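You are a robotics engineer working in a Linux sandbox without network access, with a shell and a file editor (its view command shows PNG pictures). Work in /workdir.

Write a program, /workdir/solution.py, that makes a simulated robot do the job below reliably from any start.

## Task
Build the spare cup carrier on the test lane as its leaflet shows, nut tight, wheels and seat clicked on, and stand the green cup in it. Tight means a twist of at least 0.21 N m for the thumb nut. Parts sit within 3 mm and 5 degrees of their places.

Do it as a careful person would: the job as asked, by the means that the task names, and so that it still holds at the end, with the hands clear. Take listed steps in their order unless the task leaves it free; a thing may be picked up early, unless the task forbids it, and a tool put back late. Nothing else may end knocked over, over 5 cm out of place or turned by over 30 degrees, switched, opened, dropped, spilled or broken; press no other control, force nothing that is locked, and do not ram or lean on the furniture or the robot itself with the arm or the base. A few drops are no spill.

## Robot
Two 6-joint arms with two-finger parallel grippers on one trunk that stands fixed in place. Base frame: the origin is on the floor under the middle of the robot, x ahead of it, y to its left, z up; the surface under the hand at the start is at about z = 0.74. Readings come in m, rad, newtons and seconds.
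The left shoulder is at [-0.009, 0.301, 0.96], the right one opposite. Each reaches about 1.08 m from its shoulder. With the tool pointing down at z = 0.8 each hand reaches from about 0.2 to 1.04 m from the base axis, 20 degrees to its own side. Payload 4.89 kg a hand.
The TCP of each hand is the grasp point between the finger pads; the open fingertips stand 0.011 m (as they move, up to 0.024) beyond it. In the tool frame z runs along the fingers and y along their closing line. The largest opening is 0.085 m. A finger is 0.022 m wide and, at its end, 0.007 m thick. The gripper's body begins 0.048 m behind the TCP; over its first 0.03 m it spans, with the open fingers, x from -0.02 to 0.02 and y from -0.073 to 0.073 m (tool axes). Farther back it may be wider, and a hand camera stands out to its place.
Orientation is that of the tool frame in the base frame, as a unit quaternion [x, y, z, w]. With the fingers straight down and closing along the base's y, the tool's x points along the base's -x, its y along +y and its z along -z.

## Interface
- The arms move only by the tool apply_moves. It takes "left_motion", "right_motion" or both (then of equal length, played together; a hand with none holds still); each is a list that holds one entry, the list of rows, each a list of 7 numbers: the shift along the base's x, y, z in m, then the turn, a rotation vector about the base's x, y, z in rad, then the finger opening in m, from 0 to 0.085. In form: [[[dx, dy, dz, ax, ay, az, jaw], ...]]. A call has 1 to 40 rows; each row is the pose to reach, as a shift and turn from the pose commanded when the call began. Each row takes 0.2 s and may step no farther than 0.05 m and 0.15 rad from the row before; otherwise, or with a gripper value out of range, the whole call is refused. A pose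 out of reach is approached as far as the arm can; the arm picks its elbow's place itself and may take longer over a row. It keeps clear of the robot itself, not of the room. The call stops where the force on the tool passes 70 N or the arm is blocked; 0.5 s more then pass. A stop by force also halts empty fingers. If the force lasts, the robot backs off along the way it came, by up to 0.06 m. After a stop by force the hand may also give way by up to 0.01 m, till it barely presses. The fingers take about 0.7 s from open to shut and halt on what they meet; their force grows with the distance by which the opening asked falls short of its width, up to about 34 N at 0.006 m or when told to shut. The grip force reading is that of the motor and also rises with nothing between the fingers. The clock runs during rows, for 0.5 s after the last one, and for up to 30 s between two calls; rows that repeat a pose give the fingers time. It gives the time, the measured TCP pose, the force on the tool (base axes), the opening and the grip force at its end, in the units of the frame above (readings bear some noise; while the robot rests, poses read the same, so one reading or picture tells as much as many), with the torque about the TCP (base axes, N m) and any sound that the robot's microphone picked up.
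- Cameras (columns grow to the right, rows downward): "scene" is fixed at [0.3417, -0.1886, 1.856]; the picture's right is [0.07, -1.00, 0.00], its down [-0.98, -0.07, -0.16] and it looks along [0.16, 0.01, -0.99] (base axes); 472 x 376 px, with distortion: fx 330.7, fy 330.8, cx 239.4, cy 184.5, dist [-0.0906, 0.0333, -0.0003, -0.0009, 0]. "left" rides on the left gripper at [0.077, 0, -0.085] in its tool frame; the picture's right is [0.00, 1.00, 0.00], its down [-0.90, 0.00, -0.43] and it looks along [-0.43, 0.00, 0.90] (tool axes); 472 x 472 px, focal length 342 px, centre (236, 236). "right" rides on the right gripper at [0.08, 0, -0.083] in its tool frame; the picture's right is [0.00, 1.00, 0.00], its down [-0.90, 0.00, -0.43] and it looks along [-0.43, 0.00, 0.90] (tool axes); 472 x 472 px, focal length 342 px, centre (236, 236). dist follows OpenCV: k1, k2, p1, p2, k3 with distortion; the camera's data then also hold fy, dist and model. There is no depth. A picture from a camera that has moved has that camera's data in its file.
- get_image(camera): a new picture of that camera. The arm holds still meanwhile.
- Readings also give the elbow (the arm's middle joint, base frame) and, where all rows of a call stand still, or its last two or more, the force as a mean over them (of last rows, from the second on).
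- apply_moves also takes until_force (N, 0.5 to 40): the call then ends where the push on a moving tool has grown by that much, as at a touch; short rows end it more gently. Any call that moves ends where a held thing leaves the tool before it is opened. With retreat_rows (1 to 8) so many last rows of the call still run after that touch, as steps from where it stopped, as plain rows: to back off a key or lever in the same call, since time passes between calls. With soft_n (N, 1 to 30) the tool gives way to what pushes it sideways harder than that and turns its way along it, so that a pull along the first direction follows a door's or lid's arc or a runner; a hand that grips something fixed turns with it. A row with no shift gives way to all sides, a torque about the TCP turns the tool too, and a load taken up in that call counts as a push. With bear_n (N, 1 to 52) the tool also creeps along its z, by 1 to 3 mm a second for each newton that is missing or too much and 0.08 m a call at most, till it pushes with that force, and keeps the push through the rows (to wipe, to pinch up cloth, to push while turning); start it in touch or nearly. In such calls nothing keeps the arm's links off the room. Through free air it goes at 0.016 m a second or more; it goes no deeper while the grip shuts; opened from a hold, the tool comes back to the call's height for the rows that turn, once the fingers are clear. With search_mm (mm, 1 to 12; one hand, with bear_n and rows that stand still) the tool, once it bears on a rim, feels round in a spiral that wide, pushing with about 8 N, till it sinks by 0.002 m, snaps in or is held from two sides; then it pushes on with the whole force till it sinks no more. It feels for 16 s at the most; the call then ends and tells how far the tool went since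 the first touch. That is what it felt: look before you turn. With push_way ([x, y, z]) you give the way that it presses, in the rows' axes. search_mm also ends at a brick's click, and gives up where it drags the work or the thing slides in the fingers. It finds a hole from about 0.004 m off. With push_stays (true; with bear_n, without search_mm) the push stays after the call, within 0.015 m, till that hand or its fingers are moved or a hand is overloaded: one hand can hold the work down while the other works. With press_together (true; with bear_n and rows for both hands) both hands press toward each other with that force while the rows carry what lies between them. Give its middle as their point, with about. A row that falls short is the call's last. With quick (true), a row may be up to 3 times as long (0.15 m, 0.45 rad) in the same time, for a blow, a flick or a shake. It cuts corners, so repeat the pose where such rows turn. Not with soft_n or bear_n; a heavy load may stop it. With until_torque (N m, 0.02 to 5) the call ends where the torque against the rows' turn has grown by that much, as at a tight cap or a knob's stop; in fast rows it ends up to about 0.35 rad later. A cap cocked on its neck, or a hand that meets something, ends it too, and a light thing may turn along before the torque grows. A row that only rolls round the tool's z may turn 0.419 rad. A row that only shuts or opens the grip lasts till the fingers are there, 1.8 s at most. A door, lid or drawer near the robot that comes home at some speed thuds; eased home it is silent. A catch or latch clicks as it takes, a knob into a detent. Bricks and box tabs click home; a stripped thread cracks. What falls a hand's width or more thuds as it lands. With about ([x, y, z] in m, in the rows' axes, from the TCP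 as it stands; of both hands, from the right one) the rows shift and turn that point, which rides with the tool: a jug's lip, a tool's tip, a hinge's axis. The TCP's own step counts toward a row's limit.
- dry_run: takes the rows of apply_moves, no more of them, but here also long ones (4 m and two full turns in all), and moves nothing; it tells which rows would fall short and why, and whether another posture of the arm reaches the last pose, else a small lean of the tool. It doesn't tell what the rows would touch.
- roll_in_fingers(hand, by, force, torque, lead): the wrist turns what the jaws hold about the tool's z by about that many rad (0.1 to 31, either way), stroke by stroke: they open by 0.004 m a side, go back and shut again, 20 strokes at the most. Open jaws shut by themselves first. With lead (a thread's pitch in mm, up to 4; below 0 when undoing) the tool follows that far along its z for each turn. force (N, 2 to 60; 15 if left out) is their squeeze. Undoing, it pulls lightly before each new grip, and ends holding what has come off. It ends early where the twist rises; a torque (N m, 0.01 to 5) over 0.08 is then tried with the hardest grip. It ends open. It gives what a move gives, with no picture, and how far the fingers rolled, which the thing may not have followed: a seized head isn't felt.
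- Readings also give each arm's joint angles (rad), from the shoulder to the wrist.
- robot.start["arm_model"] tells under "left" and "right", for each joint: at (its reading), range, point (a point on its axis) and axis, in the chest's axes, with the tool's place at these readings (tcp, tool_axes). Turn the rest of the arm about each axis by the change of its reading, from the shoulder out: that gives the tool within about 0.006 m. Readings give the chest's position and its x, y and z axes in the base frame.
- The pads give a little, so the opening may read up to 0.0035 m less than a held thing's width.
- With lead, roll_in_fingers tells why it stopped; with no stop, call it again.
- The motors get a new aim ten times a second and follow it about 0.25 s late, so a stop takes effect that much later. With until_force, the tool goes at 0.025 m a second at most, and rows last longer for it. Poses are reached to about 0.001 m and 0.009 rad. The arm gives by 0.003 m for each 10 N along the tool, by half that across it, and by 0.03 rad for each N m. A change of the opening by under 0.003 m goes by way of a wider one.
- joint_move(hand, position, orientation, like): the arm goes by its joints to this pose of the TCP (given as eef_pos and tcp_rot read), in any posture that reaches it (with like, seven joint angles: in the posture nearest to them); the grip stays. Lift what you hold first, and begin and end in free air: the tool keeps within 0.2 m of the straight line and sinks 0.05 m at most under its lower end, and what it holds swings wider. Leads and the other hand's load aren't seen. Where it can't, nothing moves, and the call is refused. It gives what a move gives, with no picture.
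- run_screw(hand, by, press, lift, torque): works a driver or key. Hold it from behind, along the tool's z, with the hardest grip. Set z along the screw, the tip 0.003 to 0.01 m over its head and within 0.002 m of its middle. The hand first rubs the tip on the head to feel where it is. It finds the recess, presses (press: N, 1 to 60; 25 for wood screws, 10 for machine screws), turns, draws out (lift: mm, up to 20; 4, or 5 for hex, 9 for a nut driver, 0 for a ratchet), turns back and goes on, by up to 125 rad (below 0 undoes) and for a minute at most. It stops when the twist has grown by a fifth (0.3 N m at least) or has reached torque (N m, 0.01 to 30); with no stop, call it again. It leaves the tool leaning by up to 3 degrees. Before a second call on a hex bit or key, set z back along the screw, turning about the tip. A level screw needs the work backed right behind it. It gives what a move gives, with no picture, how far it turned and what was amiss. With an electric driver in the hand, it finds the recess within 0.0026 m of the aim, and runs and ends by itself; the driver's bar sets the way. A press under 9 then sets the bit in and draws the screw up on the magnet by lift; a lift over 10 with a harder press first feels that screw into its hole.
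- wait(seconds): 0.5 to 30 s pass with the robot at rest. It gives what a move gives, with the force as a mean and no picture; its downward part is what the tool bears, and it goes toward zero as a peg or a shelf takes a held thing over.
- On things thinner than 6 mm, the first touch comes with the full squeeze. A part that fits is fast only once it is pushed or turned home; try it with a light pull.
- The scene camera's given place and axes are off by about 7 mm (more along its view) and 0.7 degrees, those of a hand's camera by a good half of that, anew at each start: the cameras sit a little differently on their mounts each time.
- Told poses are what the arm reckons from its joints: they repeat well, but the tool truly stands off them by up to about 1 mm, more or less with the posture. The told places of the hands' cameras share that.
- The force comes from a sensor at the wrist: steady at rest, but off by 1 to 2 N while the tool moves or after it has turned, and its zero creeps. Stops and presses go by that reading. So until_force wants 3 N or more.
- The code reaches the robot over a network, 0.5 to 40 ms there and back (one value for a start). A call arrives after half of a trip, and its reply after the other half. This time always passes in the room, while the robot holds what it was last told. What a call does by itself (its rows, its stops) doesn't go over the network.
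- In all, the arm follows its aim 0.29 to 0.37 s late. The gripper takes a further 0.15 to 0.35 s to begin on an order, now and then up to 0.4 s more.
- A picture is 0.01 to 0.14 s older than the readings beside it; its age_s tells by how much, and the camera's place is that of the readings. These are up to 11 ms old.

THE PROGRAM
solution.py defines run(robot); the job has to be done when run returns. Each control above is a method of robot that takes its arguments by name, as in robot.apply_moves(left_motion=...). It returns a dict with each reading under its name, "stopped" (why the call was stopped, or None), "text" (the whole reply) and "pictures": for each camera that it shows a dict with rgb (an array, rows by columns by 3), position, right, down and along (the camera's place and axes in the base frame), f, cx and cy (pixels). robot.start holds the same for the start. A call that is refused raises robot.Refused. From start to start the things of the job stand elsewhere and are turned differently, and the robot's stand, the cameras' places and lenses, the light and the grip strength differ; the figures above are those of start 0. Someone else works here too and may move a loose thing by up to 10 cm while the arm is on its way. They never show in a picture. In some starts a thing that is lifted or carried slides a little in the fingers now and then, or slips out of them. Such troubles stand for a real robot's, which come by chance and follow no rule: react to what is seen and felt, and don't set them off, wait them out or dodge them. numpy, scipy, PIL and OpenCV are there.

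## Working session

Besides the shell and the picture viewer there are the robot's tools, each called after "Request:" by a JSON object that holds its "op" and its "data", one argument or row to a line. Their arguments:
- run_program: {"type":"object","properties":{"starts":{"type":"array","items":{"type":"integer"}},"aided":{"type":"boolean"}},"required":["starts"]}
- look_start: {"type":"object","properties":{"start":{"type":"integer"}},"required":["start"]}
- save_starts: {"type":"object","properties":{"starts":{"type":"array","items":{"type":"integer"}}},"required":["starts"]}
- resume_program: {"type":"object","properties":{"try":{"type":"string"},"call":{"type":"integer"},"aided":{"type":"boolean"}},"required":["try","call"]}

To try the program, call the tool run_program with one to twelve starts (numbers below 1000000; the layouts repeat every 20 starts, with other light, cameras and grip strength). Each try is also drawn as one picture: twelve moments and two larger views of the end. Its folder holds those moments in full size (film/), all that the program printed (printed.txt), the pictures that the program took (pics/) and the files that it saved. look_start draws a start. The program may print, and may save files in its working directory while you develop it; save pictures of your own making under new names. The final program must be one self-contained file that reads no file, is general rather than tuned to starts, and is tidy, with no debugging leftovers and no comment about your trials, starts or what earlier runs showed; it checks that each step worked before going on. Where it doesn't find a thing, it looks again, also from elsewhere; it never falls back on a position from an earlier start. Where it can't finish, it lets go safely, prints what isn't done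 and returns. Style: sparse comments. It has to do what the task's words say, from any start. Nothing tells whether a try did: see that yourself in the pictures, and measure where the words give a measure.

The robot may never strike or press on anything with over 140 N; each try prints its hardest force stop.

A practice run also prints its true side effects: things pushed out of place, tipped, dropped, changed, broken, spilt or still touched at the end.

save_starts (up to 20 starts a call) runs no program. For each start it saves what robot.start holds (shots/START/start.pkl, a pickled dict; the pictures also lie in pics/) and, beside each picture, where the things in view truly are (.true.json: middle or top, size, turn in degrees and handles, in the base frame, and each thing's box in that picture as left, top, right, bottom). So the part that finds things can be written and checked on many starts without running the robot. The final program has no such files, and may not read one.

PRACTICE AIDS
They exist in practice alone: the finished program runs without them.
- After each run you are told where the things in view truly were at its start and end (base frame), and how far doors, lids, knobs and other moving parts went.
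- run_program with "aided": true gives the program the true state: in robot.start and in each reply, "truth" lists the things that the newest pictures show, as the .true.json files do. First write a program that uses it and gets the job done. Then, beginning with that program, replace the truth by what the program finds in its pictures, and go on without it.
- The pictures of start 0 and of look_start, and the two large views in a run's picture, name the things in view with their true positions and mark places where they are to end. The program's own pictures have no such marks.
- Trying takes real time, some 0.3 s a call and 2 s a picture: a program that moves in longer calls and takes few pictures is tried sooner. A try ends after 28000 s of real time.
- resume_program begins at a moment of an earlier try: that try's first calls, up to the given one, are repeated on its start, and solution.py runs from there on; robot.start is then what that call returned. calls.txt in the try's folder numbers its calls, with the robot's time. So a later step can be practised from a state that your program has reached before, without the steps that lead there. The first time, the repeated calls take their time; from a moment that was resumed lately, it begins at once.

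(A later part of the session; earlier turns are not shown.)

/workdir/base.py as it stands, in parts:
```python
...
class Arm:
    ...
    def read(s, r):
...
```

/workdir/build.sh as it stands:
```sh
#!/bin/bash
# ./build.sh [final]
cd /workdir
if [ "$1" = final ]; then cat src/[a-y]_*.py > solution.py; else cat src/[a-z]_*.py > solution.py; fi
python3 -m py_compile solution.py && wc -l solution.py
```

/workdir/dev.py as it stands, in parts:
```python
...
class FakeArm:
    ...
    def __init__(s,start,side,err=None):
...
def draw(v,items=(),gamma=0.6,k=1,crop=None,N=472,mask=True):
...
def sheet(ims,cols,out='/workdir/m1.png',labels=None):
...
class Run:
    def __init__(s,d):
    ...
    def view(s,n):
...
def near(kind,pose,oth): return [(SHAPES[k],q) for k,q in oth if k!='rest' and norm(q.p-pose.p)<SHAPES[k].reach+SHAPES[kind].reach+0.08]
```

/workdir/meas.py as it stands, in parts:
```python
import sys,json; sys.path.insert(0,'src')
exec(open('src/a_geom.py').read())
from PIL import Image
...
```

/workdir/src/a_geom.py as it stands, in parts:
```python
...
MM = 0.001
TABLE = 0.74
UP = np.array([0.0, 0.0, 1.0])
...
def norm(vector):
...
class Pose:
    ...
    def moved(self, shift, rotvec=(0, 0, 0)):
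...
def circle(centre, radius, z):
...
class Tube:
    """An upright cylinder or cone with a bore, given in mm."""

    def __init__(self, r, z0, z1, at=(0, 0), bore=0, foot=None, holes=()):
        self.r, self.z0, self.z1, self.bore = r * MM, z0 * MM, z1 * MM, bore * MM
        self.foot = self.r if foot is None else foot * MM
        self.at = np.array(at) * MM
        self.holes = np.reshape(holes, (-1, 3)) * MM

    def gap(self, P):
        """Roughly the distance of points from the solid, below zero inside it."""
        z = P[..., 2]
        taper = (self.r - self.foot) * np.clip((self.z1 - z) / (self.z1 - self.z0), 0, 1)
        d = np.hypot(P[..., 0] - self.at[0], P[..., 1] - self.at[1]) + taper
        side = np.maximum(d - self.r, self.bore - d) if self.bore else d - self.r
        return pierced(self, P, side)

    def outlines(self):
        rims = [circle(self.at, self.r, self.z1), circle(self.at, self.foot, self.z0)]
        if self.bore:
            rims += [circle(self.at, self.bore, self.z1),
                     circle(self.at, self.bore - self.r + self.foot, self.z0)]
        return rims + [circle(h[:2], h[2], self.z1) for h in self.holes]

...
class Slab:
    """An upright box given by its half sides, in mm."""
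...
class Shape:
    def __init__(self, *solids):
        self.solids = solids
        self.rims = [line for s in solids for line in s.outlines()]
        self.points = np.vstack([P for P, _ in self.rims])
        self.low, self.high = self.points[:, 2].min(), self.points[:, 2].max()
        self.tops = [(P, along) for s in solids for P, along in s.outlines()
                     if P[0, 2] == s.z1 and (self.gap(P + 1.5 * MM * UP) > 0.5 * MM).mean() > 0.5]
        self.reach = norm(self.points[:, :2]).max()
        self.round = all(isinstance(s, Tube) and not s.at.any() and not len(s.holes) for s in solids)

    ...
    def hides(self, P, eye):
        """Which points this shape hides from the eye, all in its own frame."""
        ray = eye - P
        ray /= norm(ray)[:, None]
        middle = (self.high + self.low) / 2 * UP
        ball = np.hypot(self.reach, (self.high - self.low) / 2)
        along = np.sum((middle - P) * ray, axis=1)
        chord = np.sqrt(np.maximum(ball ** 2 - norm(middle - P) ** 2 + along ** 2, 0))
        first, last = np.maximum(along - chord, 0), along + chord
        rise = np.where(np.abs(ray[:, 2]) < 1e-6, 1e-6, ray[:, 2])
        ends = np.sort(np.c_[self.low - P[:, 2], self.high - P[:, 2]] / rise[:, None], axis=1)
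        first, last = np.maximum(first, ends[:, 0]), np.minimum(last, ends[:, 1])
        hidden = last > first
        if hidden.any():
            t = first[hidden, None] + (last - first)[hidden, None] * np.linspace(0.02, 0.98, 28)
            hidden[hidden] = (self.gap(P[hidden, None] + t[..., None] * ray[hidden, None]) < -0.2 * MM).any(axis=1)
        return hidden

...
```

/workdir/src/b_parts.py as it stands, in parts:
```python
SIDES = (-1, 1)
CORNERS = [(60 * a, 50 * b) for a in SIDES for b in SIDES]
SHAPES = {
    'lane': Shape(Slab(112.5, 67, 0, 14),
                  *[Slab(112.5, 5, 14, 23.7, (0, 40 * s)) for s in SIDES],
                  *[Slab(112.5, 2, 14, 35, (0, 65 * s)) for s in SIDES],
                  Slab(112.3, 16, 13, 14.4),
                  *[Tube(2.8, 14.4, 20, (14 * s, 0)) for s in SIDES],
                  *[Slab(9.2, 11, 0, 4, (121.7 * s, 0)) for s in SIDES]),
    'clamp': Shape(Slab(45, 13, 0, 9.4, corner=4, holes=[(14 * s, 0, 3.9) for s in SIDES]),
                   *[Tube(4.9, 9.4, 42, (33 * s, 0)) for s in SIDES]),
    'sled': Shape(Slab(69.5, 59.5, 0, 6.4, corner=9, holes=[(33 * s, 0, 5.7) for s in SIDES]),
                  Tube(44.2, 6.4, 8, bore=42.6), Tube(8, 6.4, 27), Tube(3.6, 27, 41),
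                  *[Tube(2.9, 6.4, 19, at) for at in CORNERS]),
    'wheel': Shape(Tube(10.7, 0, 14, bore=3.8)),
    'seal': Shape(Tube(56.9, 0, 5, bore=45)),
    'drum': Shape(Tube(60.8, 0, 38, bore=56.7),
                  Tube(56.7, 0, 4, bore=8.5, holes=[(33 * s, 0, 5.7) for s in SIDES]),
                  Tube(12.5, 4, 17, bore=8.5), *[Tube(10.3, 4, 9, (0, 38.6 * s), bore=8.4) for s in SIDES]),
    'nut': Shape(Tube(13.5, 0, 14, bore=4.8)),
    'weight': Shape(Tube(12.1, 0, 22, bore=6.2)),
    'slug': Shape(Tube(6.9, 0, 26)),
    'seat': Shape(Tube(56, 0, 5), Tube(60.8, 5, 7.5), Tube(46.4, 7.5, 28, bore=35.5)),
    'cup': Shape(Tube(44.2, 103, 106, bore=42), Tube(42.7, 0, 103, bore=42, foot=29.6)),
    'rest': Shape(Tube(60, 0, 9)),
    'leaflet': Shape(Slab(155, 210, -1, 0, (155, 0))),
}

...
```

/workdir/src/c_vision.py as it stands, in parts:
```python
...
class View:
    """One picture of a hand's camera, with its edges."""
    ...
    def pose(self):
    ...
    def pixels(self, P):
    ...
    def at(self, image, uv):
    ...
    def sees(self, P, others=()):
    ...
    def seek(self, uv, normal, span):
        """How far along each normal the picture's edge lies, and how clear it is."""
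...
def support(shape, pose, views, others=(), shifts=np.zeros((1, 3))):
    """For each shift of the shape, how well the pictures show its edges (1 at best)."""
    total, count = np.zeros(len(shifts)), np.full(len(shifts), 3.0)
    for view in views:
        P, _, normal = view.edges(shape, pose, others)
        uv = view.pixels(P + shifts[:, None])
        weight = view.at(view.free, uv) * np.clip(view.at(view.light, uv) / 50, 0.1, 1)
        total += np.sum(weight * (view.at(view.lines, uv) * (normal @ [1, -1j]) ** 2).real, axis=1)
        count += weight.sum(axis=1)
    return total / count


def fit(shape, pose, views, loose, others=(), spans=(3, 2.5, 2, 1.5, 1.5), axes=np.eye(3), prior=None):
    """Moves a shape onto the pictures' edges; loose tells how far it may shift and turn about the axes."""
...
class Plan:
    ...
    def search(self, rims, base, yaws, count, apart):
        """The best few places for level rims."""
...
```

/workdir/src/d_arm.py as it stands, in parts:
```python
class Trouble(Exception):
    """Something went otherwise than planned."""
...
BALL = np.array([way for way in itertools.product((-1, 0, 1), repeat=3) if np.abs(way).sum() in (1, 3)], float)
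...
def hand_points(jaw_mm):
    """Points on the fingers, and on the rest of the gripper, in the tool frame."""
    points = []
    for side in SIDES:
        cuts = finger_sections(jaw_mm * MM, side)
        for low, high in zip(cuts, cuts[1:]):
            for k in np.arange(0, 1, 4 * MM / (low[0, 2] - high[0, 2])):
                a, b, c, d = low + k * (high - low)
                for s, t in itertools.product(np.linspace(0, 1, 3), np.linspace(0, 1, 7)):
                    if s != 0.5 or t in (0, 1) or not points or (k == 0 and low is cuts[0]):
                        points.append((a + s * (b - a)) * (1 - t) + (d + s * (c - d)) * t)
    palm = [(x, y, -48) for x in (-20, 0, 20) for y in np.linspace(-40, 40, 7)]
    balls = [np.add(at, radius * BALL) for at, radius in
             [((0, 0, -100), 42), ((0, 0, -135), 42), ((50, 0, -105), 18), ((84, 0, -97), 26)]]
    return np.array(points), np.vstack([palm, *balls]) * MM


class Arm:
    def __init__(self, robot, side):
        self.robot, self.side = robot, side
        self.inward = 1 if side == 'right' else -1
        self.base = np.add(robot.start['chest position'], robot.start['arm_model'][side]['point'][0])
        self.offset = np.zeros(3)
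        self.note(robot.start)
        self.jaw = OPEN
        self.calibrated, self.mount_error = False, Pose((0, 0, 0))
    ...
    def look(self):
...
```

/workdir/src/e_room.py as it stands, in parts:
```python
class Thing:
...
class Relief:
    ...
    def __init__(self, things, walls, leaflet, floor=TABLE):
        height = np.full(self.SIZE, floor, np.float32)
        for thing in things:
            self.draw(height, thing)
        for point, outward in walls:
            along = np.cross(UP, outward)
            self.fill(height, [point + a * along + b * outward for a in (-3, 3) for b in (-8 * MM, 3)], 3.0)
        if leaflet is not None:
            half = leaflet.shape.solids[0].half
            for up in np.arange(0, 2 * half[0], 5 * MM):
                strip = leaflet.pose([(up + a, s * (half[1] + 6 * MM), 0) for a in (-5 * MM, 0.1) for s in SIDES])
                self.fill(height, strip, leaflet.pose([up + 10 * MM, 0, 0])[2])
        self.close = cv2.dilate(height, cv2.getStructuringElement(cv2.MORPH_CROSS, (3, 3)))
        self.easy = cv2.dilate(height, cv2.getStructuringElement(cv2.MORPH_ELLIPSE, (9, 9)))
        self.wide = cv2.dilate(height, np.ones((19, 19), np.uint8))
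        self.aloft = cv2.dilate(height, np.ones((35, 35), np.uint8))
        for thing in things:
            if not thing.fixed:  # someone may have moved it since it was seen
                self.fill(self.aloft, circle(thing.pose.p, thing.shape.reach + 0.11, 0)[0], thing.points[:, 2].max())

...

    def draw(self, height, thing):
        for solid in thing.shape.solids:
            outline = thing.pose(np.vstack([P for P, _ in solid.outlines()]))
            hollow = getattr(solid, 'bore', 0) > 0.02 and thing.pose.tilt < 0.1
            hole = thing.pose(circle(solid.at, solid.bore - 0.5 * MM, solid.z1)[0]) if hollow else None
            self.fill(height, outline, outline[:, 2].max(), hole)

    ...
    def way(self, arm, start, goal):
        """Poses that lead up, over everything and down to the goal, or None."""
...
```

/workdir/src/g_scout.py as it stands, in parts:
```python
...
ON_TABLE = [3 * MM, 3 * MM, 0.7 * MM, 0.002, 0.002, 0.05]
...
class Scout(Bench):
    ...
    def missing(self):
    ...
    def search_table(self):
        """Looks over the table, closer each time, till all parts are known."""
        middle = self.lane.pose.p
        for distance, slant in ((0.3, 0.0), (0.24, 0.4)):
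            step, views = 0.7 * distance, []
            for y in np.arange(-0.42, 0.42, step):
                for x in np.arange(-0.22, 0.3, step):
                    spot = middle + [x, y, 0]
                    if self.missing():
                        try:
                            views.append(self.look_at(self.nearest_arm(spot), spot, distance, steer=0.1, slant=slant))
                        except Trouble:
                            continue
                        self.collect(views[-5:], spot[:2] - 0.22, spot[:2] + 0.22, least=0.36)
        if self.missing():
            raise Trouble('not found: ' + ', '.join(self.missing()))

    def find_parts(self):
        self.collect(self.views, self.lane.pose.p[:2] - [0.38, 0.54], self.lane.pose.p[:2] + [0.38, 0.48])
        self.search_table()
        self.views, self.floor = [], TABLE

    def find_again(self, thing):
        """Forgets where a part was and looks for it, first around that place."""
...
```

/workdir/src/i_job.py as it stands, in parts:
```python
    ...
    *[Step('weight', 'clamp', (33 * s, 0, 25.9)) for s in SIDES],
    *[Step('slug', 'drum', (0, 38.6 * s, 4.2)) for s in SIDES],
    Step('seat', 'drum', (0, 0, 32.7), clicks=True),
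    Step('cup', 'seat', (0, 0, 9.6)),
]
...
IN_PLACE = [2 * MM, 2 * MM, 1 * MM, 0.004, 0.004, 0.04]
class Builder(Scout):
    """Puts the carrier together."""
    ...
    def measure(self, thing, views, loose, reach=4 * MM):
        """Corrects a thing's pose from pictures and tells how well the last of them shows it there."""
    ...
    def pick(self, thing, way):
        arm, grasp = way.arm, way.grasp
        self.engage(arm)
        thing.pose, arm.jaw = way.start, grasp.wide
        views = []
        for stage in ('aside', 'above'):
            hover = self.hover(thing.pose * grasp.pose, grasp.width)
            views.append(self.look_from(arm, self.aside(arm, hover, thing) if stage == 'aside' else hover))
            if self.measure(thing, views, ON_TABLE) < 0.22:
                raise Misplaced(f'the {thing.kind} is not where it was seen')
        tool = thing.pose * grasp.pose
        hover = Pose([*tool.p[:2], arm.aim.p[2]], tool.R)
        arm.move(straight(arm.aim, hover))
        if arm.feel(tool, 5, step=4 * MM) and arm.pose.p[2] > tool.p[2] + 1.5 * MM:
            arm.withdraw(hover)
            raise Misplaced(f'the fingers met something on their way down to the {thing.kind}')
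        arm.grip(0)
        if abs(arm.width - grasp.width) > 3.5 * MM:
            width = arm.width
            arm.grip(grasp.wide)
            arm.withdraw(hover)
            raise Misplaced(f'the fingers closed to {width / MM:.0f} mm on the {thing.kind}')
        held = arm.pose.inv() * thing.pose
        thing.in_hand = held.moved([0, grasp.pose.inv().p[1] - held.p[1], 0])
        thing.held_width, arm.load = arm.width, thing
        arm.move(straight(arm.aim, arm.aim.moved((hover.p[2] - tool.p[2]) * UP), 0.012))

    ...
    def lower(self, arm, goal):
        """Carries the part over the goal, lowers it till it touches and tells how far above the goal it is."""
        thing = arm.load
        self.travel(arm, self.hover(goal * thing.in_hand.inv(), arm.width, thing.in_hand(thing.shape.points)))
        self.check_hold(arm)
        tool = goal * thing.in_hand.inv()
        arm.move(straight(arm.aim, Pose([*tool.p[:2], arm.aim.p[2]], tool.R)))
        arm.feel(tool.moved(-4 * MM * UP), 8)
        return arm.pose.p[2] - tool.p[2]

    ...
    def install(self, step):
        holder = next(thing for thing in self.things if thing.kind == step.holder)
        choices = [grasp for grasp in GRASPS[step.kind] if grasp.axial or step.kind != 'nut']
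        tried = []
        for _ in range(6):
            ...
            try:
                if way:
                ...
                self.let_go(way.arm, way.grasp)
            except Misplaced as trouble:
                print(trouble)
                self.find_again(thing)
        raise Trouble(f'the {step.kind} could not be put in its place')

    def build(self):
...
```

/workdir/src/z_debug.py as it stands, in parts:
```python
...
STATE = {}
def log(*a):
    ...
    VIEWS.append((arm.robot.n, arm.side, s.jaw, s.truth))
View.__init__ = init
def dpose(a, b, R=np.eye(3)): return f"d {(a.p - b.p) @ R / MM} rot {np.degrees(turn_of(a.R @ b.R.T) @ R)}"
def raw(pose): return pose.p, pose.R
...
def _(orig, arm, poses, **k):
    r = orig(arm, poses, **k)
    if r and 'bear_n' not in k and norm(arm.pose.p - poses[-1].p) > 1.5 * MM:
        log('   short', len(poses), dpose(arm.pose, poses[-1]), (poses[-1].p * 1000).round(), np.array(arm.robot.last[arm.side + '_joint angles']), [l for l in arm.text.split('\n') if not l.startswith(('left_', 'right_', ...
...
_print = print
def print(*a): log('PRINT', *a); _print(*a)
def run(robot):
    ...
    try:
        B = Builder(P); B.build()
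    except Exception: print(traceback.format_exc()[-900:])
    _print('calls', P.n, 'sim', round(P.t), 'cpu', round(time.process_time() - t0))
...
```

```bash
cd /workdir && python3 - <<'E'
s=open('src/d_arm.py').read()
a=s.index("    palm = [(x, y, -48)"); b=s.index("class Arm:")
s=s[:a]+'''    palm = [(x, y, -48) for x in (-20, 0, 20) for y in np.linspace(-40, 40, 7)]
    body = [(r * np.cos(a), r * np.sin(a), z) for r, z in ((30, -66), (40, -78), (43, -90), (43, -110), (43, -135))
            for a in np.linspace(0, 2 * np.pi, 14, endpoint=False)]
    camera = [np.add(at, radius * BALL) for at, radius in (((50, 0, -105), 18), ((84, 0, -97), 26))]
    return np.array(points), np.vstack([palm, body, *camera]) * MM


'''+s[b:]
open('src/d_arm.py','w').write(s)
s=open('src/e_room.py').read()
s=s.replace("""        self.wide = cv2.dilate(height, np.ones((19, 19), np.uint8))
""","""        for thing in things:
            self.draw(height, thing, hollow=False)
        self.wide = cv2.dilate(height, np.ones((19, 19), np.uint8))
""")
s=s.replace("""            self.draw(height, thing)
""","""            self.draw(height, thing, hollow=thing.pose.tilt < 0.1)
""")
s=s.replace("def draw(self, height, thing):","def draw(self, height, thing, hollow):")
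s=s.replace("""            hollow = getattr(solid, 'bore', 0) > 0.02 and thing.pose.tilt < 0.1
            hole = thing.pose(circle(solid.at, solid.bore - 0.5 * MM, solid.z1)[0]) if hollow else None
""","""            bore = getattr(solid, 'bore', 0) * hollow
            hole = thing.pose(circle(solid.at, bore - 0.5 * MM, solid.z1)[0]) if bore > 0.02 else None
""")
open('src/e_room.py','w').write(s)
E
cat > t17.py <<'E'
from dev import *
import collections
acc=collections.defaultdict(list)
for d in sys.argv[2:]:
  R=Run('runs/'+d)
  for tag,kind,ns,p,oth in R.recs:
    if tag!='measure' or len(ns)!=2 or (sys.argv[1]!='all' and kind not in sys.argv[1]): continue
    sh=SHAPES[kind]; vs=[R.view(n) for n in ns]; others=near(kind,p,oth)
    ps,_=fit(sh,p,vs,[.002,.002,.002,.003,.003,.03],others,spans=(3,2.5,2,2))
    for v in vs:
        for k,(P0,T0) in enumerate(sh.rims):
            P=ps(P0); T=T0@ps.R.T; ok=v.sees(P,[(sh,ps),*others])
            if ok.sum()<2: continue
            P=P[ok];T=T[ok]; uv=v.pixels(P); way=v.pixels(P+1e-4*T)-uv; n=way[:,::-1]*[-1,1]/norm(way)[:,None]
            s,w=v.seek(uv,n,4); N=np.cross(T,UP)
            J=np.c_[((v.pixels(P+1e-3*N)-uv)*n).sum(1),((v.pixels(P+1e-3*UP)-uv)*n).sum(1)]
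            acc[kind,k].append(np.c_[J,s,w])
last=None
for (kind,k),a in sorted(acc.items()):
    a=np.vstack(a); P0,T0=SHAPES[kind].rims[k]; w=a[:,3].copy(); x=np.zeros(2)
    for it in range(12):
        ww=w/(1+((a[:,2]-a[:,:2]@x)/0.9)**2); x=np.linalg.solve(a[:,:2].T@(a[:,:2]*ww[:,None])+np.eye(2)*2,a[:,:2].T@(ww*a[:,2]))
    c=P0.mean(0)/MM; r=norm(P0[0]/MM-c); circ=abs(T0[0]@T0[len(T0)//3])<0.99
    if c[0]>-1 and c[1]>-1 and len(a)>15:
        print(kind if kind!=last else '  ',c.round(1),f'r{r:.1f}' if circ else np.cross(T0[0],UP)[:2].round(0),len(a),'w%.2f'%w.mean(),'d',x.round(2),'mad%.2f'%np.median(np.abs(a[:,2]-a[:,:2]@x))); last=kind
E
python3 t17.py all 013_start0
```

```text
clamp [14.   0.   9.4] r3.9 108 w0.77 d [-0.28  0.5 ] mad0.49
   [ 0.  13.   9.4] [ 0. -1.] 180 w0.72 d [0.01 0.38] mad0.34
   [45.   0.   9.4] [1. 0.] 28 w0.82 d [-0.16  0.23] mad0.44
   [33.  0. 42.] r4.9 162 w0.95 d [ 0.14 -0.25] mad0.36
   [33.   0.   9.4] r4.9 67 w0.72 d [-0.05  0.19] mad0.34
cup [  0.  -0. 106.] r44.2 354 w0.91 d [ 0.43 -0.43] mad0.72
   [  0.  -0. 103.] r44.2 140 w0.95 d [ 0.07 -0.  ] mad0.68
   [ -0.   0. 106.] r42.0 360 w0.77 d [ 0.09 -1.38] mad0.66
   [ -0.   0. 103.] r42.0 296 w0.75 d [0.02 0.91] mad0.72
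   [-0.  0.  0.] r29.6 219 w0.83 d [-0.16 -0.88] mad0.28
   [ -0.   0. 103.] r42.0 296 w0.75 d [0.02 0.91] mad0.72
   [ 0. -0.  0.] r28.9 259 w0.82 d [-0.12  1.01] mad0.29
drum [-0.  0. 38.] r60.8 835 w0.88 d [ 0.04 -0.25] mad0.32
   [-0.  0.  0.] r60.8 119 w0.81 d [0.11 1.44] mad0.37
   [-0. -0. 38.] r56.7 870 w0.85 d [ 0.09 -0.33] mad0.33
   [-0. -0.  4.] r56.7 794 w0.84 d [0.2  0.36] mad0.25
   [-0.  0.  4.] r8.5 40 w0.88 d [-0.2 -0.2] mad0.50
   [-0.  0.  0.] r8.5 33 w0.90 d [0.07 0.29] mad0.18
   [33.  0.  4.] r5.7 55 w0.85 d [0.15 0.16] mad0.33
   [-0. -0. 17.] r12.5 153 w0.73 d [0.27 1.03] mad0.44
   [-0. -0.  4.] r12.5 140 w0.79 d [0.27 0.91] mad0.30
   [-0.  0. 17.] r8.5 93 w0.91 d [0.04 0.77] mad0.62
   [-0.  0.  4.] r8.5 40 w0.88 d [-0.2 -0.2] mad0.50
   [-0.  38.6  9. ] r10.3 247 w0.84 d [0.17 0.5 ] mad1.09
   [-0.  38.6  4. ] r10.3 127 w0.78 d [ 0.29 -0.39] mad1.01
   [-0.  38.6  9. ] r8.4 197 w0.88 d [-0.48  1.15] mad0.81
   [-0.  38.6  4. ] r8.4 115 w0.85 d [-0.21 -0.3 ] mad0.90
lane [112.5   0.   14. ] [1. 0.] 35 w0.88 d [1.04 0.5 ] mad0.80
   [-0.  35.  23.7] [ 0. -1.] 70 w0.93 d [0.12 0.22] mad0.28
   [-0.  45.  23.7] [ 0. -1.] 70 w0.95 d [0.36 0.71] mad0.24
   [-0. 35. 14.] [ 0. -1.] 74 w0.95 d [-0.15  0.49] mad0.34
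   [-0. 63. 35.] [ 0. -1.] 56 w0.98 d [0.14 0.39] mad0.27
   [-0. 67. 35.] [ 0. -1.] 54 w0.95 d [0.28 0.56] mad0.53
   [-0. 63. 14.] [ 0. -1.] 65 w0.80 d [0.24 0.47] mad0.27
   [ 0.  16.  14.4] [ 0. -1.] 74 w0.87 d [-0.12  0.27] mad0.29
   [14.  0. 20.] r2.8 36 w0.93 d [ 0.   -0.09] mad0.31
   [14.   0.  14.4] r2.8 29 w0.74 d [0.19 0.19] mad0.36
nut [-0. -0. 14.] r13.5 156 w0.90 d [-0.04  0.05] mad0.48
   [-0. -0.  0.] r13.5 58 w0.74 d [0.03 0.48] mad0.56
   [-0.  0. 14.] r4.8 72 w0.89 d [-0.19 -0.  ] mad0.51
   [0. 0. 0.] r4.8 27 w0.93 d [-0.21 -0.06] mad0.48
seal [-0.  0.  5.] r56.9 381 w0.90 d [-0.02 -0.21] mad0.31
   [-0.  0.  0.] r56.9 85 w0.97 d [0.01 0.08] mad0.23
   [-0.  0.  5.] r45.0 390 w0.93 d [-0.09  0.04] mad0.30
   [-0.  0.  0.] r45.0 321 w0.90 d [-0.02  1.  ] mad0.50
seat [-0.   0.   7.5] r60.8 507 w0.93 d [0.08 0.19] mad0.31
   [-0.  0.  5.] r60.8 122 w0.88 d [-0.02  1.18] mad0.36
   [-0.  0. 28.] r46.4 571 w0.80 d [-0.44  0.15] mad0.34
   [-0.   0.   7.5] r46.4 134 w0.81 d [1.04 1.69] mad0.51
   [ 0.  0. 28.] r35.5 557 w0.75 d [ 0.09 -0.02] mad0.34
   [0.  0.  7.5] r35.5 425 w0.85 d [-1.02  2.05] mad0.76
sled [33.   0.   6.4] r5.7 277 w0.85 d [ 0.08 -0.3 ] mad0.62
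   [-0.  59.5  6.4] [ 0. -1.] 823 w0.96 d [ 0.02 -0.05] mad0.20
   [69.5  0.   6.4] [1. 0.] 665 w0.90 d [ 0.05 -0.07] mad0.28
   [-0.  59.5  0. ] [ 0. -1.] 165 w0.95 d [-0.06  0.  ] mad0.16
   [69.5  0.   0. ] [1. 0.] 243 w0.94 d [0.17 0.11] mad0.24
   [ 0. -0.  8.] r44.2 1949 w0.87 d [-0.08 -0.12] mad0.68
   [ 0.  -0.   6.4] r44.2 1388 w0.87 d [-0.1   0.46] mad0.70
   [ 0. -0.  8.] r42.6 1972 w0.90 d [-0.12  0.  ] mad0.70
   [ 0.  -0.   6.4] r42.6 1806 w0.90 d [0.02 0.05] mad0.70
   [-0. -0. 27.] r8.0 461 w0.82 d [-0.04  0.27] mad0.42
   [-0.  -0.   6.4] r8.0 260 w0.79 d [0.04 0.45] mad0.26
   [ 0.  0. 41.] r3.6 335 w0.92 d [-0.32 -0.17] mad0.83
   [ 0.  0. 27.] r3.6 248 w0.86 d [0.   0.89] mad0.71
   [60. 50. 19.] r2.9 312 w0.91 d [-0.04 -0.12] mad0.51
   [60.  50.   6.4] r2.9 165 w0.68 d [-0.04  0.41] mad0.57
slug [ 0.  0. 26.] r6.9 160 w0.84 d [-0.02 -0.09] mad0.40
   [0. 0. 0.] r6.9 63 w0.87 d [-0.03  0.93] mad0.29
weight [-0.  0. 22.] r12.1 280 w0.92 d [ 0.1  -0.12] mad0.48
   [-0.  0.  0.] r12.1 55 w0.90 d [0.03 0.08] mad0.44
   [ 0.  0. 22.] r6.2 144 w0.89 d [-0.13 -0.36] mad0.61
   [0. 0. 0.] r6.2 59 w0.88 d [-0.05 -0.29] mad0.62
wheel [-0. -0. 14.] r10.7 744 w0.89 d [ 0.05 -0.25] mad0.51
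   [-0. -0.  0.] r10.7 280 w0.86 d [0.18 1.11] mad0.44
   [ 0.  0. 14.] r3.8 431 w0.89 d [-0.11 -0.17] mad0.71
   [0. 0. 0.] r3.8 132 w0.82 d [-0.2   0.35] mad0.63
```

```bash
cd /workdir && python3 show.py 013_start0 30,31,37,38,49,95,96,97,103,104,108,115,129,145,146,150,151,152,153,155
```

```text
(no output)
```

View /workdir/m1.png

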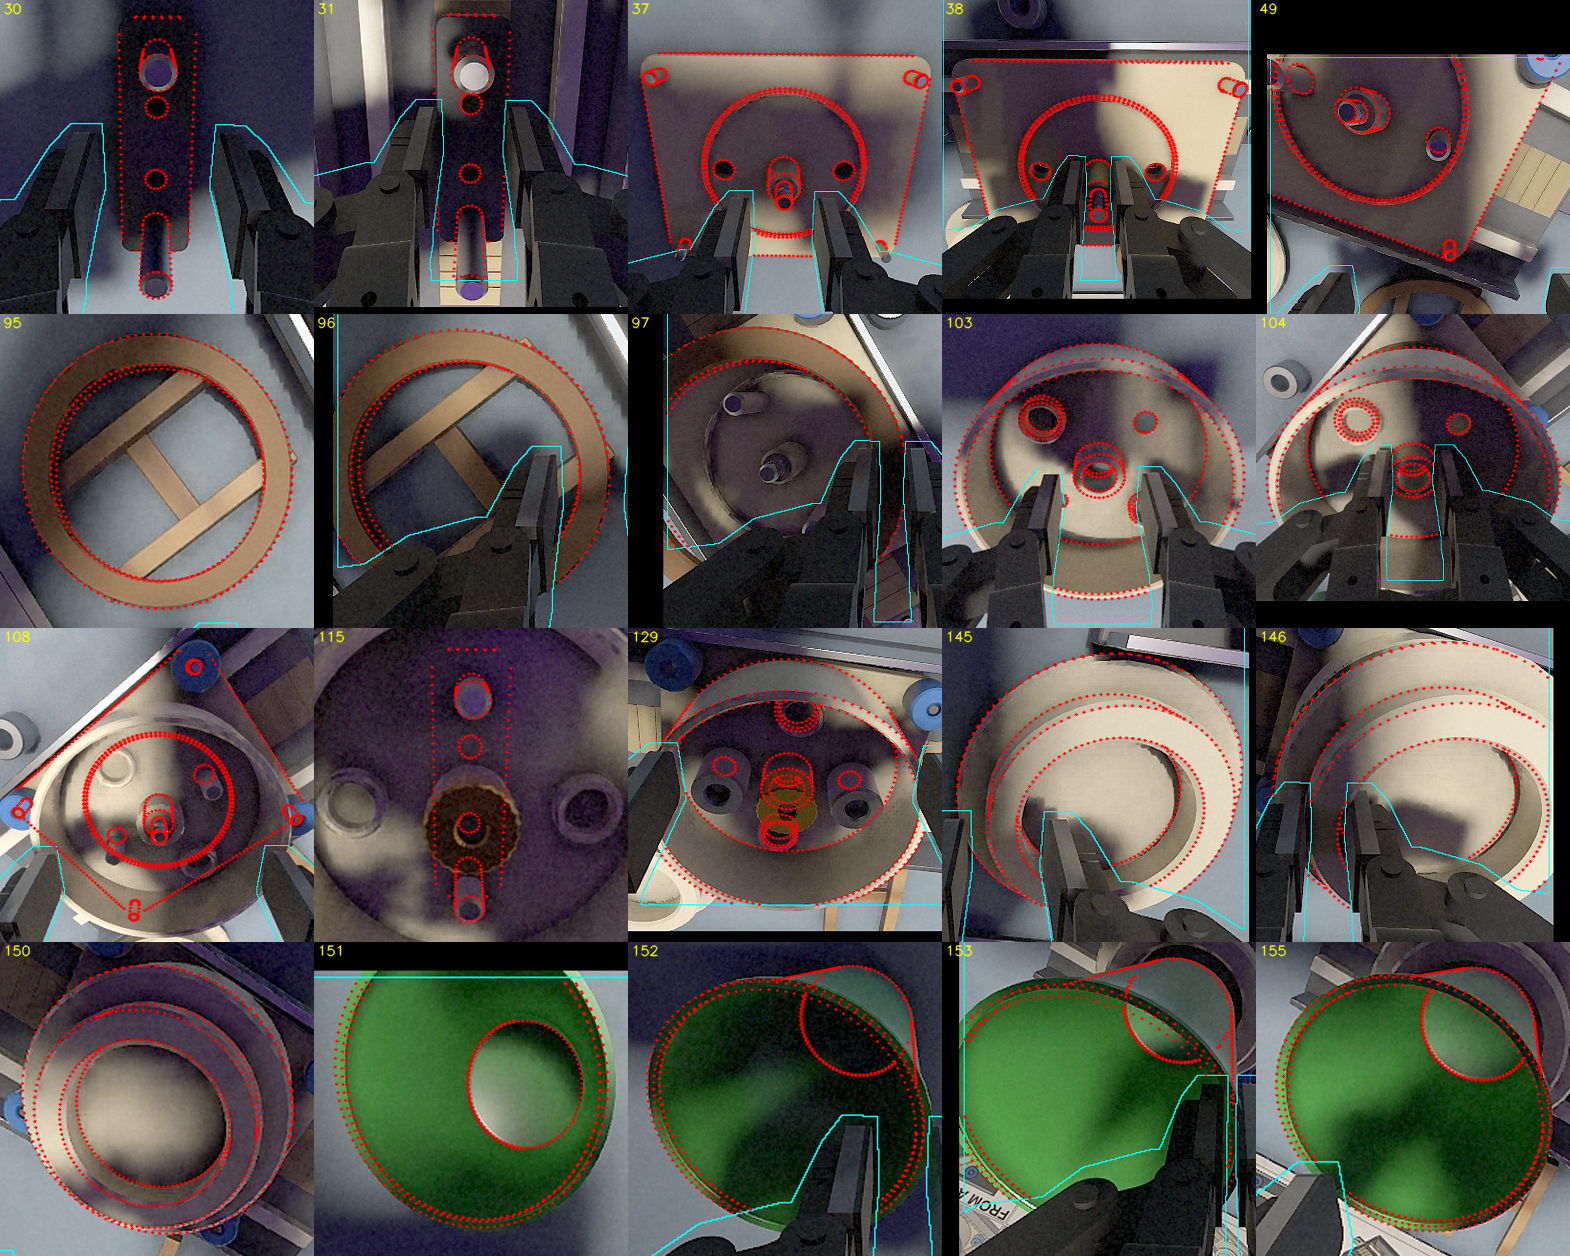

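```bash
cd /workdir && cat > t18.py <<'E'
from dev import *
R=Run('runs/013_start0'); ims=[]
for n in (151,152,153,154,155):
    rs=[r for r in R.recs if n in r[2]]; b=(SHAPES['cup'],rs[-1][3])
    ims.append(draw(R.view(n),[],crop=b,N=600,gamma=0.5,mask=False))
p=[q for k,q in R.recs[0][4] if k=='cup'][0]
n=max(range(14,27),key=lambda n:R.view(n).sees(p(SHAPES['cup'].points)).mean()+0.1*norm((R.view(n).pose.p-p.p)[:2]))
ims.append(draw(R.view(n),[],crop=(SHAPES['cup'],p),N=600,gamma=0.5,mask=False))
sheet(ims,3)
E
python3 t18.py
```

```text
(no output)
```

View /workdir/m1.png

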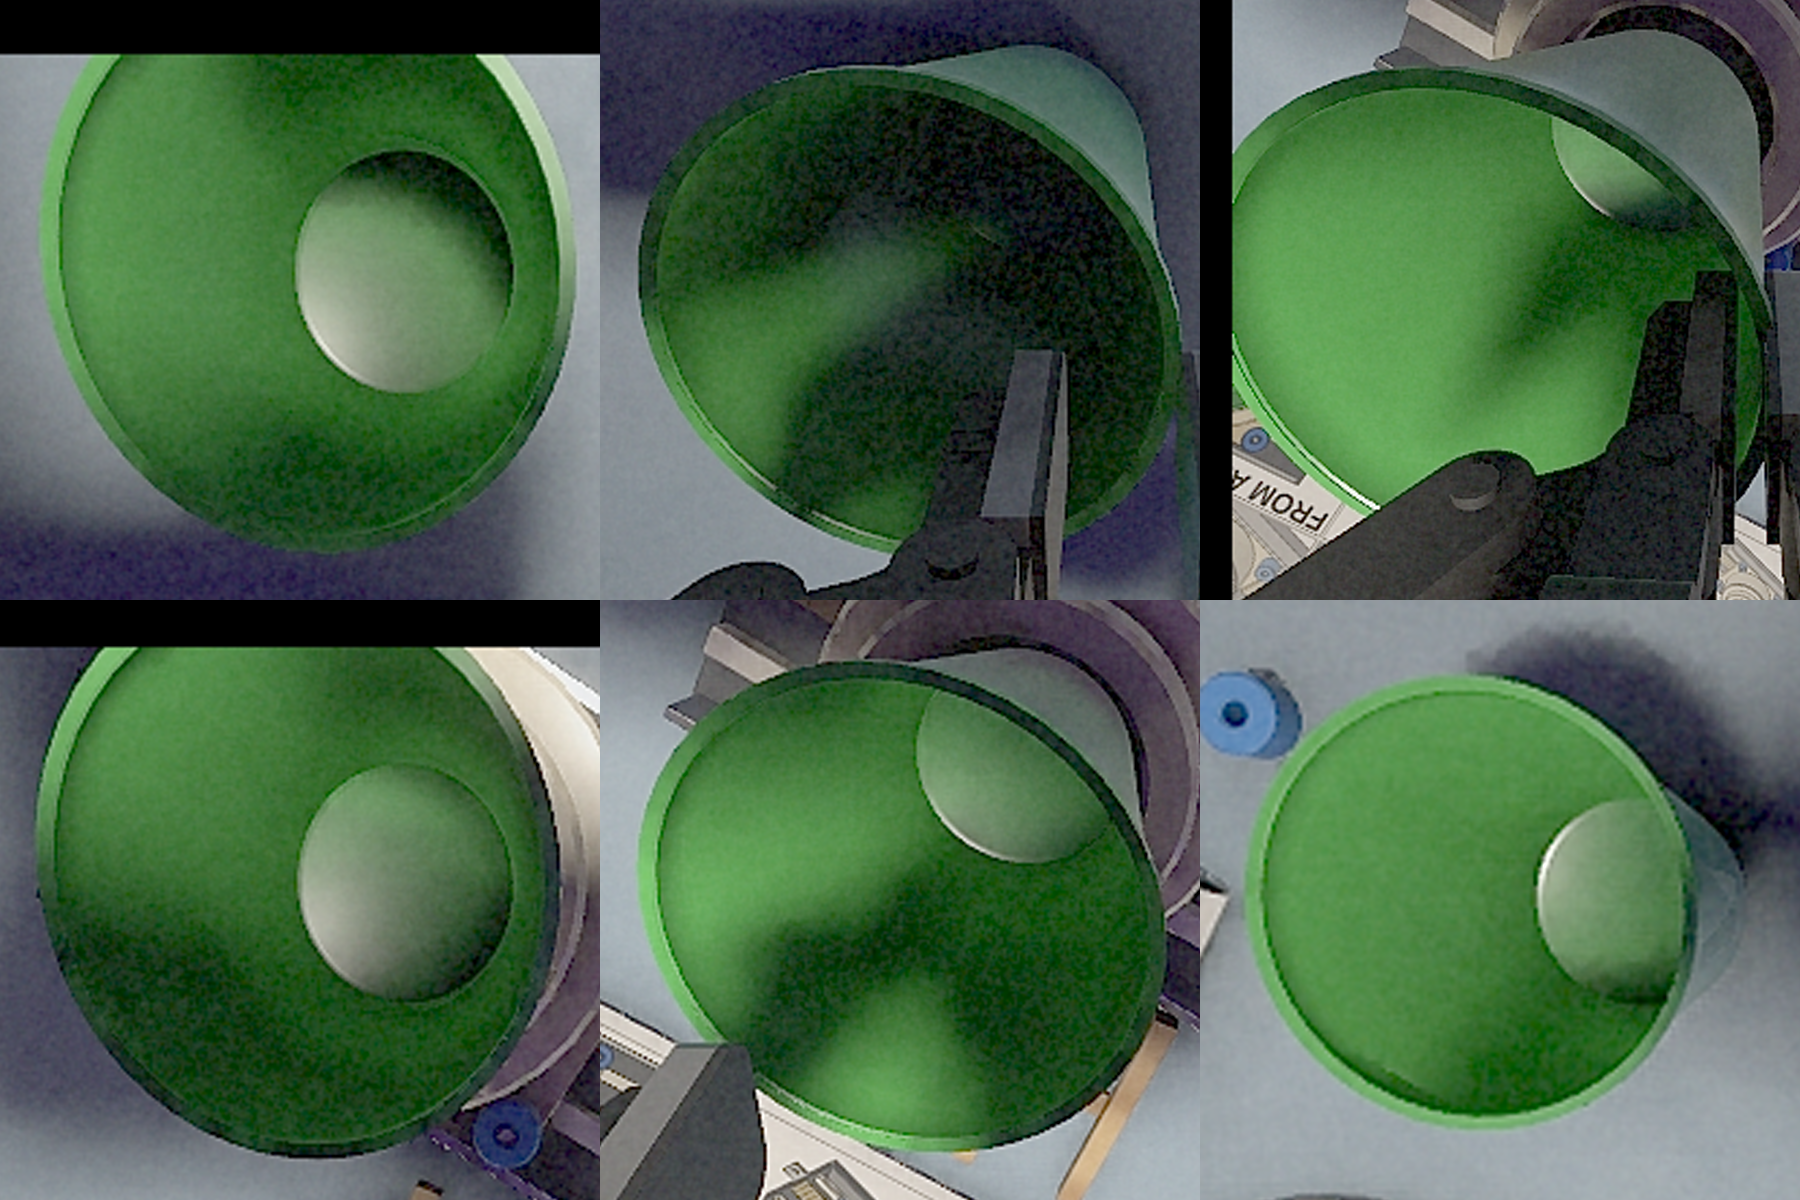

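```bash
cd /workdir && python3 - <<'E'
s=open('src/a_geom.py').read()
s=s.replace("bore=0, foot=None, holes=()):","bore=0, foot=None, throat=None, holes=()):")
s=s.replace("""        self.foot = self.r if foot is None else foot * MM
""","""        self.foot, self.throat = (foot or r) * MM, (throat or bore) * MM
""")
s=s.replace("""        taper = (self.r - self.foot) * np.clip((self.z1 - z) / (self.z1 - self.z0), 0, 1)
        d = np.hypot(P[..., 0] - self.at[0], P[..., 1] - self.at[1]) + taper
        side = np.maximum(d - self.r, self.bore - d) if self.bore else d - self.r
""","""        down = np.clip((self.z1 - z) / (self.z1 - self.z0), 0, 1)
        d = np.hypot(P[..., 0] - self.at[0], P[..., 1] - self.at[1])
        side = d - self.r - (self.foot - self.r) * down
        if self.bore:
            side = np.maximum(side, self.bore + (self.throat - self.bore) * down - d)
""")
s=s.replace("""            rims += [circle(self.at, self.bore, self.z1),
                     circle(self.at, self.bore - self.r + self.foot, self.z0)]""","""            rims += [circle(self.at, self.bore, self.z1), circle(self.at, self.throat, self.z0)]""")
s=s.replace('"""An upright cylinder or cone with a bore, given in mm."""','"""An upright cylinder with a bore, in mm; foot and throat are its radii at the bottom if it tapers."""')
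s=s.replace("""    def __init__(self, *solids):
        self.solids = solids
""","""    def __init__(self, *solids, ray_steps=28):
        self.solids, self.ray_steps = solids, ray_steps
""")
s=s.replace("np.linspace(0.02, 0.98, 28)","np.linspace(0.02, 0.98, self.ray_steps)")
open('src/a_geom.py','w').write(s)
s=open('src/b_parts.py').read()
a=s.index("SHAPES = {"); b=s.index("    'rest'")
s=s[:a]+'''SHAPES = {
    'lane': Shape(Slab(112.5, 67, 0, 13.6),
                  *[Slab(112.5, 5, 14, 23.7, (0, 40 * s)) for s in SIDES],
                  *[Slab(112.5, 2, 14, 35, (0, 65 * s)) for s in SIDES],
                  Slab(112.3, 16, 13, 14.4),
                  *[Tube(2.8, 14.4, 20, (14 * s, 0)) for s in SIDES],
                  *[Slab(9.2, 11.3, 0, 3.5, (121.7 * s, 0)) for s in SIDES]),
    'clamp': Shape(Slab(45, 13, 0, 9.8, corner=4, holes=[(14 * s, 0, 3.7) for s in SIDES]),
                   *[Tube(5, 9.8, 41.8, (33 * s, 0)) for s in SIDES]),
    'sled': Shape(Slab(69.5, 59.5, 0, 6.4, corner=9, holes=[(33 * s, 0, 5.7) for s in SIDES]),
                  Tube(44.1, 6.4, 8, bore=42.6), Tube(8, 6.6, 27.3), Tube(3.4, 27.3, 41),
                  *[Tube(2.9, 6.6, 19, at) for at in CORNERS]),
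    'wheel': Shape(Tube(10.8, 0.7, 13.8, bore=3.7)),
    'seal': Shape(Tube(56.9, 0.3, 4.9, bore=45)),
    'drum': Shape(Tube(60.8, 0.8, 37.8, bore=56.8),
                  Tube(56.8, 0, 4.3, bore=8.5, holes=[(33 * s, 0, 5.8) for s in SIDES]),
                  Tube(12.7, 4.5, 17.8, bore=8.5),
                  *[Tube(10.4, 4.3, 9.8, (0, 38.6 * s), bore=8) for s in SIDES]),
    'nut': Shape(Tube(13.5, 0.4, 14, bore=4.6)),
    'weight': Shape(Tube(12.2, 0.2, 21.8, bore=6.1)),
    'slug': Shape(Tube(6.9, 0.6, 25.9)),
    'seat': Shape(Tube(56, 0, 5.8), Tube(60.8, 5.8, 7.7), Tube(46, 9.6, 28, bore=35.5, foot=47.3, throat=34.2)),
    'cup': Shape(Tube(44.7, 103.4, 105.4, bore=42.1), Tube(42.7, 0, 103.4, bore=41.8, foot=29.6, throat=28.7),
                 ray_steps=110),
'''+s[b:]
open('src/b_parts.py','w').write(s)
s=open('src/c_vision.py').read()
s=s.replace("""        total += np.sum(weight * (view.at(view.lines, uv) * (normal @ [1, -1j]) ** 2).real, axis=1)
""","""        chamfer = (0.35 * MM * view.f / norm(P - view.pose.p))[:, None] * normal
        agreement = [(view.at(view.lines, uv + k * chamfer) * (normal @ [1, -1j]) ** 2).real for k in (-1, 0, 1)]
        total += np.sum(weight * np.max(agreement, axis=0), axis=1)
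""")
open('src/c_vision.py','w').write(s)
E
python3 t17.py cup,seat 013_start0
cat > t19.py <<'E'
from dev import *
import collections
# socket position
R=Run('runs/013_start0')
for r in (37.5,38,38.5,39,39.5,40):
    sh=Shape(*SHAPES['drum'].solids[:3],*[Tube(10.4, 4.3, 9.8, (0, r * s), bore=8) for s in SIDES]); so=Shape(*sh.solids[3:]); out=[]
    for tag,kind,ns,p,oth in R.recs:
        if kind=='drum' and tag=='measure' and len(ns)==2 and ns[0]<130:
            vs=[R.view(n) for n in ns]; o=near(kind,p,oth); q,_=fit(sh,p,vs,IN_PLACE,o); out.append(support(so,q,vs,o+[(sh,q)])[0])
    print(r,np.round(out,2))
# present / absent
B=Builder.__new__(Builder); B.arms=[]; acc=collections.defaultdict(lambda:([],[])); rng=np.random.default_rng(0)
for tag,kind,ns,p,oth in R.recs:
    if tag!='measure': continue
    B.things=[Thing(k,q) for k,q in oth]; vs=[R.view(n) for n in ns]
    acc[kind][0].append(B.measure(Thing(kind,p),vs,ON_TABLE))
    for k in range(2):
        a=rng.uniform(0,7); d=rng.uniform(0.012,0.04)
        acc[kind][1].append(B.measure(Thing(kind,p.moved([d*np.cos(a),d*np.sin(a),0])),vs,ON_TABLE))
for k,(a,b) in acc.items(): print(k,np.sort(a)[:4].round(2),np.sort(b)[-3:].round(2))
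E
python3 t19.py
```

```text
cup [  0.    0.  105.4] r44.7 354 w0.91 d [ 0.07 -0.03] mad0.73
   [  0.    0.  103.4] r44.7 148 w0.94 d [-0.27 -0.26] mad0.68
   [ -0.   -0.  105.4] r42.1 360 w0.77 d [ 0.06 -1.02] mad0.61
   [ -0.   -0.  103.4] r42.1 299 w0.76 d [-0.05  0.8 ] mad0.57
   [-0.  0.  0.] r29.6 177 w0.83 d [-0.07 -1.  ] mad0.19
   [ -0.   -0.  103.4] r41.8 331 w0.74 d [0.27 0.4 ] mad0.68
   [ 0. -0.  0.] r28.7 249 w0.83 d [0.07 0.98] mad0.28
seat [-0.   0.   7.7] r60.8 512 w0.93 d [ 0.11 -0.18] mad0.28
   [-0.   0.   5.8] r60.8 208 w0.91 d [0.1  1.43] mad0.34
   [-0. -0. 28.] r46.0 572 w0.78 d [-0.09 -0.05] mad0.26
   [-0.  -0.   9.6] r47.3 218 w0.83 d [0.32 0.45] mad0.51
   [ 0.  0. 28.] r35.5 557 w0.75 d [ 0.12 -0.16] mad0.26
   [-0.   0.   9.6] r34.2 474 w0.84 d [-0.46  1.68] mad0.35
37.5 [0.53 0.53 0.36]
38 [0.5  0.55 0.42]
38.5 [0.44 0.54 0.44]
39 [0.41 0.5  0.43]
39.5 [0.34 0.46 0.39]
40 [0.33 0.4  0.41]
lane [0.8] [0.24 0.71]
clamp [0.51 0.61 0.62 0.65] [0.12 0.26 0.32]
sled [0.37 0.49 0.5  0.51] [0.2  0.23 0.33]
wheel [0.48 0.48 0.49 0.5 ] [0.14 0.16 0.21]
seal [0.76 0.79 0.82] [0.17 0.25 0.3 ]
drum [0.61 0.62 0.63 0.63] [0.11 0.12 0.13]
nut [0.46 0.49 0.63] [0.1  0.11 0.15]
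weight [0.59 0.6  0.7  0.7 ] [0.07 0.1  0.11]
slug [0.46 0.49 0.52 0.52] [0.06 0.08 0.22]
seat [0.53 0.66 0.72 0.75] [0.16 0.17 0.21]
cup [0.49 0.61 0.76] [0.05 0.09 0.1 ]
```

```bash
cd /workdir && python3 - <<'E'
s=open('src/b_parts.py').read()
s=s.replace("(0, 38.6 * s)","(0, 38 * s)").replace("Tube(56, 0, 5.8), Tube(60.8, 5.8, 7.7), Tube(46, 9.6, 28, bore=35.5, foot=47.3, throat=34.2)","Tube(56, 0, 6), Tube(60.8, 6, 7.7), Tube(46, 10.7, 28, bore=35.5, foot=47.5, throat=33.9)")
open('src/b_parts.py','w').write(s)
s=open('src/i_job.py').read()
s=s.replace("(0, 38.6 * s, 4.2)","(0, 38 * s, 4.2)").replace("(0, 0, 9.6)","(0, 0, 10.2)").replace("-4 * MM * UP), 8)","-7 * MM * UP), 8)")
s=s.replace("ON_TABLE) < 0.22","ON_TABLE) < 0.28")
s=s.replace("""            except Misplaced as trouble:
                print(trouble)
                self.find_again(thing)
""","""            except Trouble as trouble:
                print(trouble)
                arm = way.arm
                tried.append(way.start.R @ way.grasp.pose.R)
                if arm.load and arm.width < thing.held_width - 2.5 * MM:
                    thing.pose, arm.load = arm.pose * thing.in_hand, None
                    arm.look()
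                    self.find_again(thing)
                elif isinstance(trouble, Misplaced):
                    self.find_again(thing)
                else:
                    raise
""")
open('src/i_job.py','w').write(s)
s=open('src/g_scout.py').read()
s=s.replace("        self.search_table()\n        self.floor = TABLE\n","        if self.missing():\n            raise Trouble('lost ' + thing.kind)\n        self.floor = TABLE\n")
open('src/g_scout.py','w').write(s)
s=open('src/z_debug.py').read()
s=s.replace("""View.__init__ = init
""","""    B = STATE.get('B')
    for t in s.truth or []:
        kind = NAMES.get(t['name']); c = np.array(t['centre'])
        if not kind or not B or B.views: continue
        mid = UP * t['size'][2] / 2
        bel = [(arm.pose * th.in_hand if arm.load is th else th.pose, th) for th in B.things if th.kind == kind and all(a.load is not th for a in B.arms if a is not arm)]
        if not bel: e = (kind, 'unknown', tuple(c), t['tilt'])
        else:
            p, th = min(bel, key=lambda b: norm(b[0](mid) - c)); d = c - p(mid)
            if norm(d) < 3.2 * MM and abs(t['tilt'] - np.degrees(p.tilt)) < 3: continue
            e = (kind, 'held' if arm.load is th else '', tuple(c), t['tilt'])
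        if e not in SEEN: SEEN.add(e); log('   TRUTH', e[0], e[1], c * 1000, 'tilt', t['tilt'], 'off', (d / MM).round(1) if bel else '', 'in tool', (d @ arm.pose.R / MM).round(1) if e[1] == 'held' else (arm.pose.p * 1000).round())
SEEN = set()
NAMES = {'belt clamp':'clamp','carrier sled':'sled','drum seal':'seal','carrier drum':'drum','ballast weight':'weight','sensor slug':'slug','test cup':'cup','guide wheel':'wheel','thumb nut':'nut','cup seat':'seat'}
View.__init__ = init
""")
s=s.replace("B = Builder(P); B.build()","B = STATE['B'] = Builder(P); B.build()")
s=s.replace("print(traceback.format_exc()[-900:])","log(traceback.format_exc()); _print(traceback.format_exc().split('\\n')[-2])")
s=s.replace("if r and 'bear_n' not in k and norm(","if r and not k and len(poses) > 1 and norm(")
open('src/z_debug.py','w').write(s)
E
./build.sh; cat > sum.py <<'E'
import sys,re,glob
# notable lines of the logs
for d in sorted(sum([glob.glob('/workdir/runs/'+a+'*') for a in sys.argv[1:]],[])):
    try: L=open(d+'/log.txt').read().split('\n')
    except FileNotFoundError: print(d,'no log'); continue
    print('==',d.split('/')[-1],sum('STEP' in l for l in L),'steps'); step=''
    for l in L:
        if 'STEP' in l: step=l.split()[-1]; continue
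        show=False
        if any(k in l for k in ('PRINT','TRUTH','short','Error','Trouble')): show=True
        if '!!' in l and 'snap' not in l and 'torque asked' not in l: show=True
        m=re.search(r'lower gap (\S+) (\w+)',l)
        if m and (abs(float(m[1]))>1.6 or m[2]=='free'): show=True
        m=re.search(r'(hold|measure) \w+ (?:\d )?(-?\d\.\d+) d \[(.*?)\] rot \[(.*?)\]',l)
        if m:
            dd=max(abs(float(x)) for x in m[3].split()); rr=max(abs(float(x)) for x in m[4].split())
            if float(m[2])<0.33 or dd>(1.3 if m[1]=='hold' else 2.5) or rr>2: show=True
        if show: print(' ',step,re.sub(r'\s+',' ',l)[:190])
E
```

```text
1387 solution.py
```

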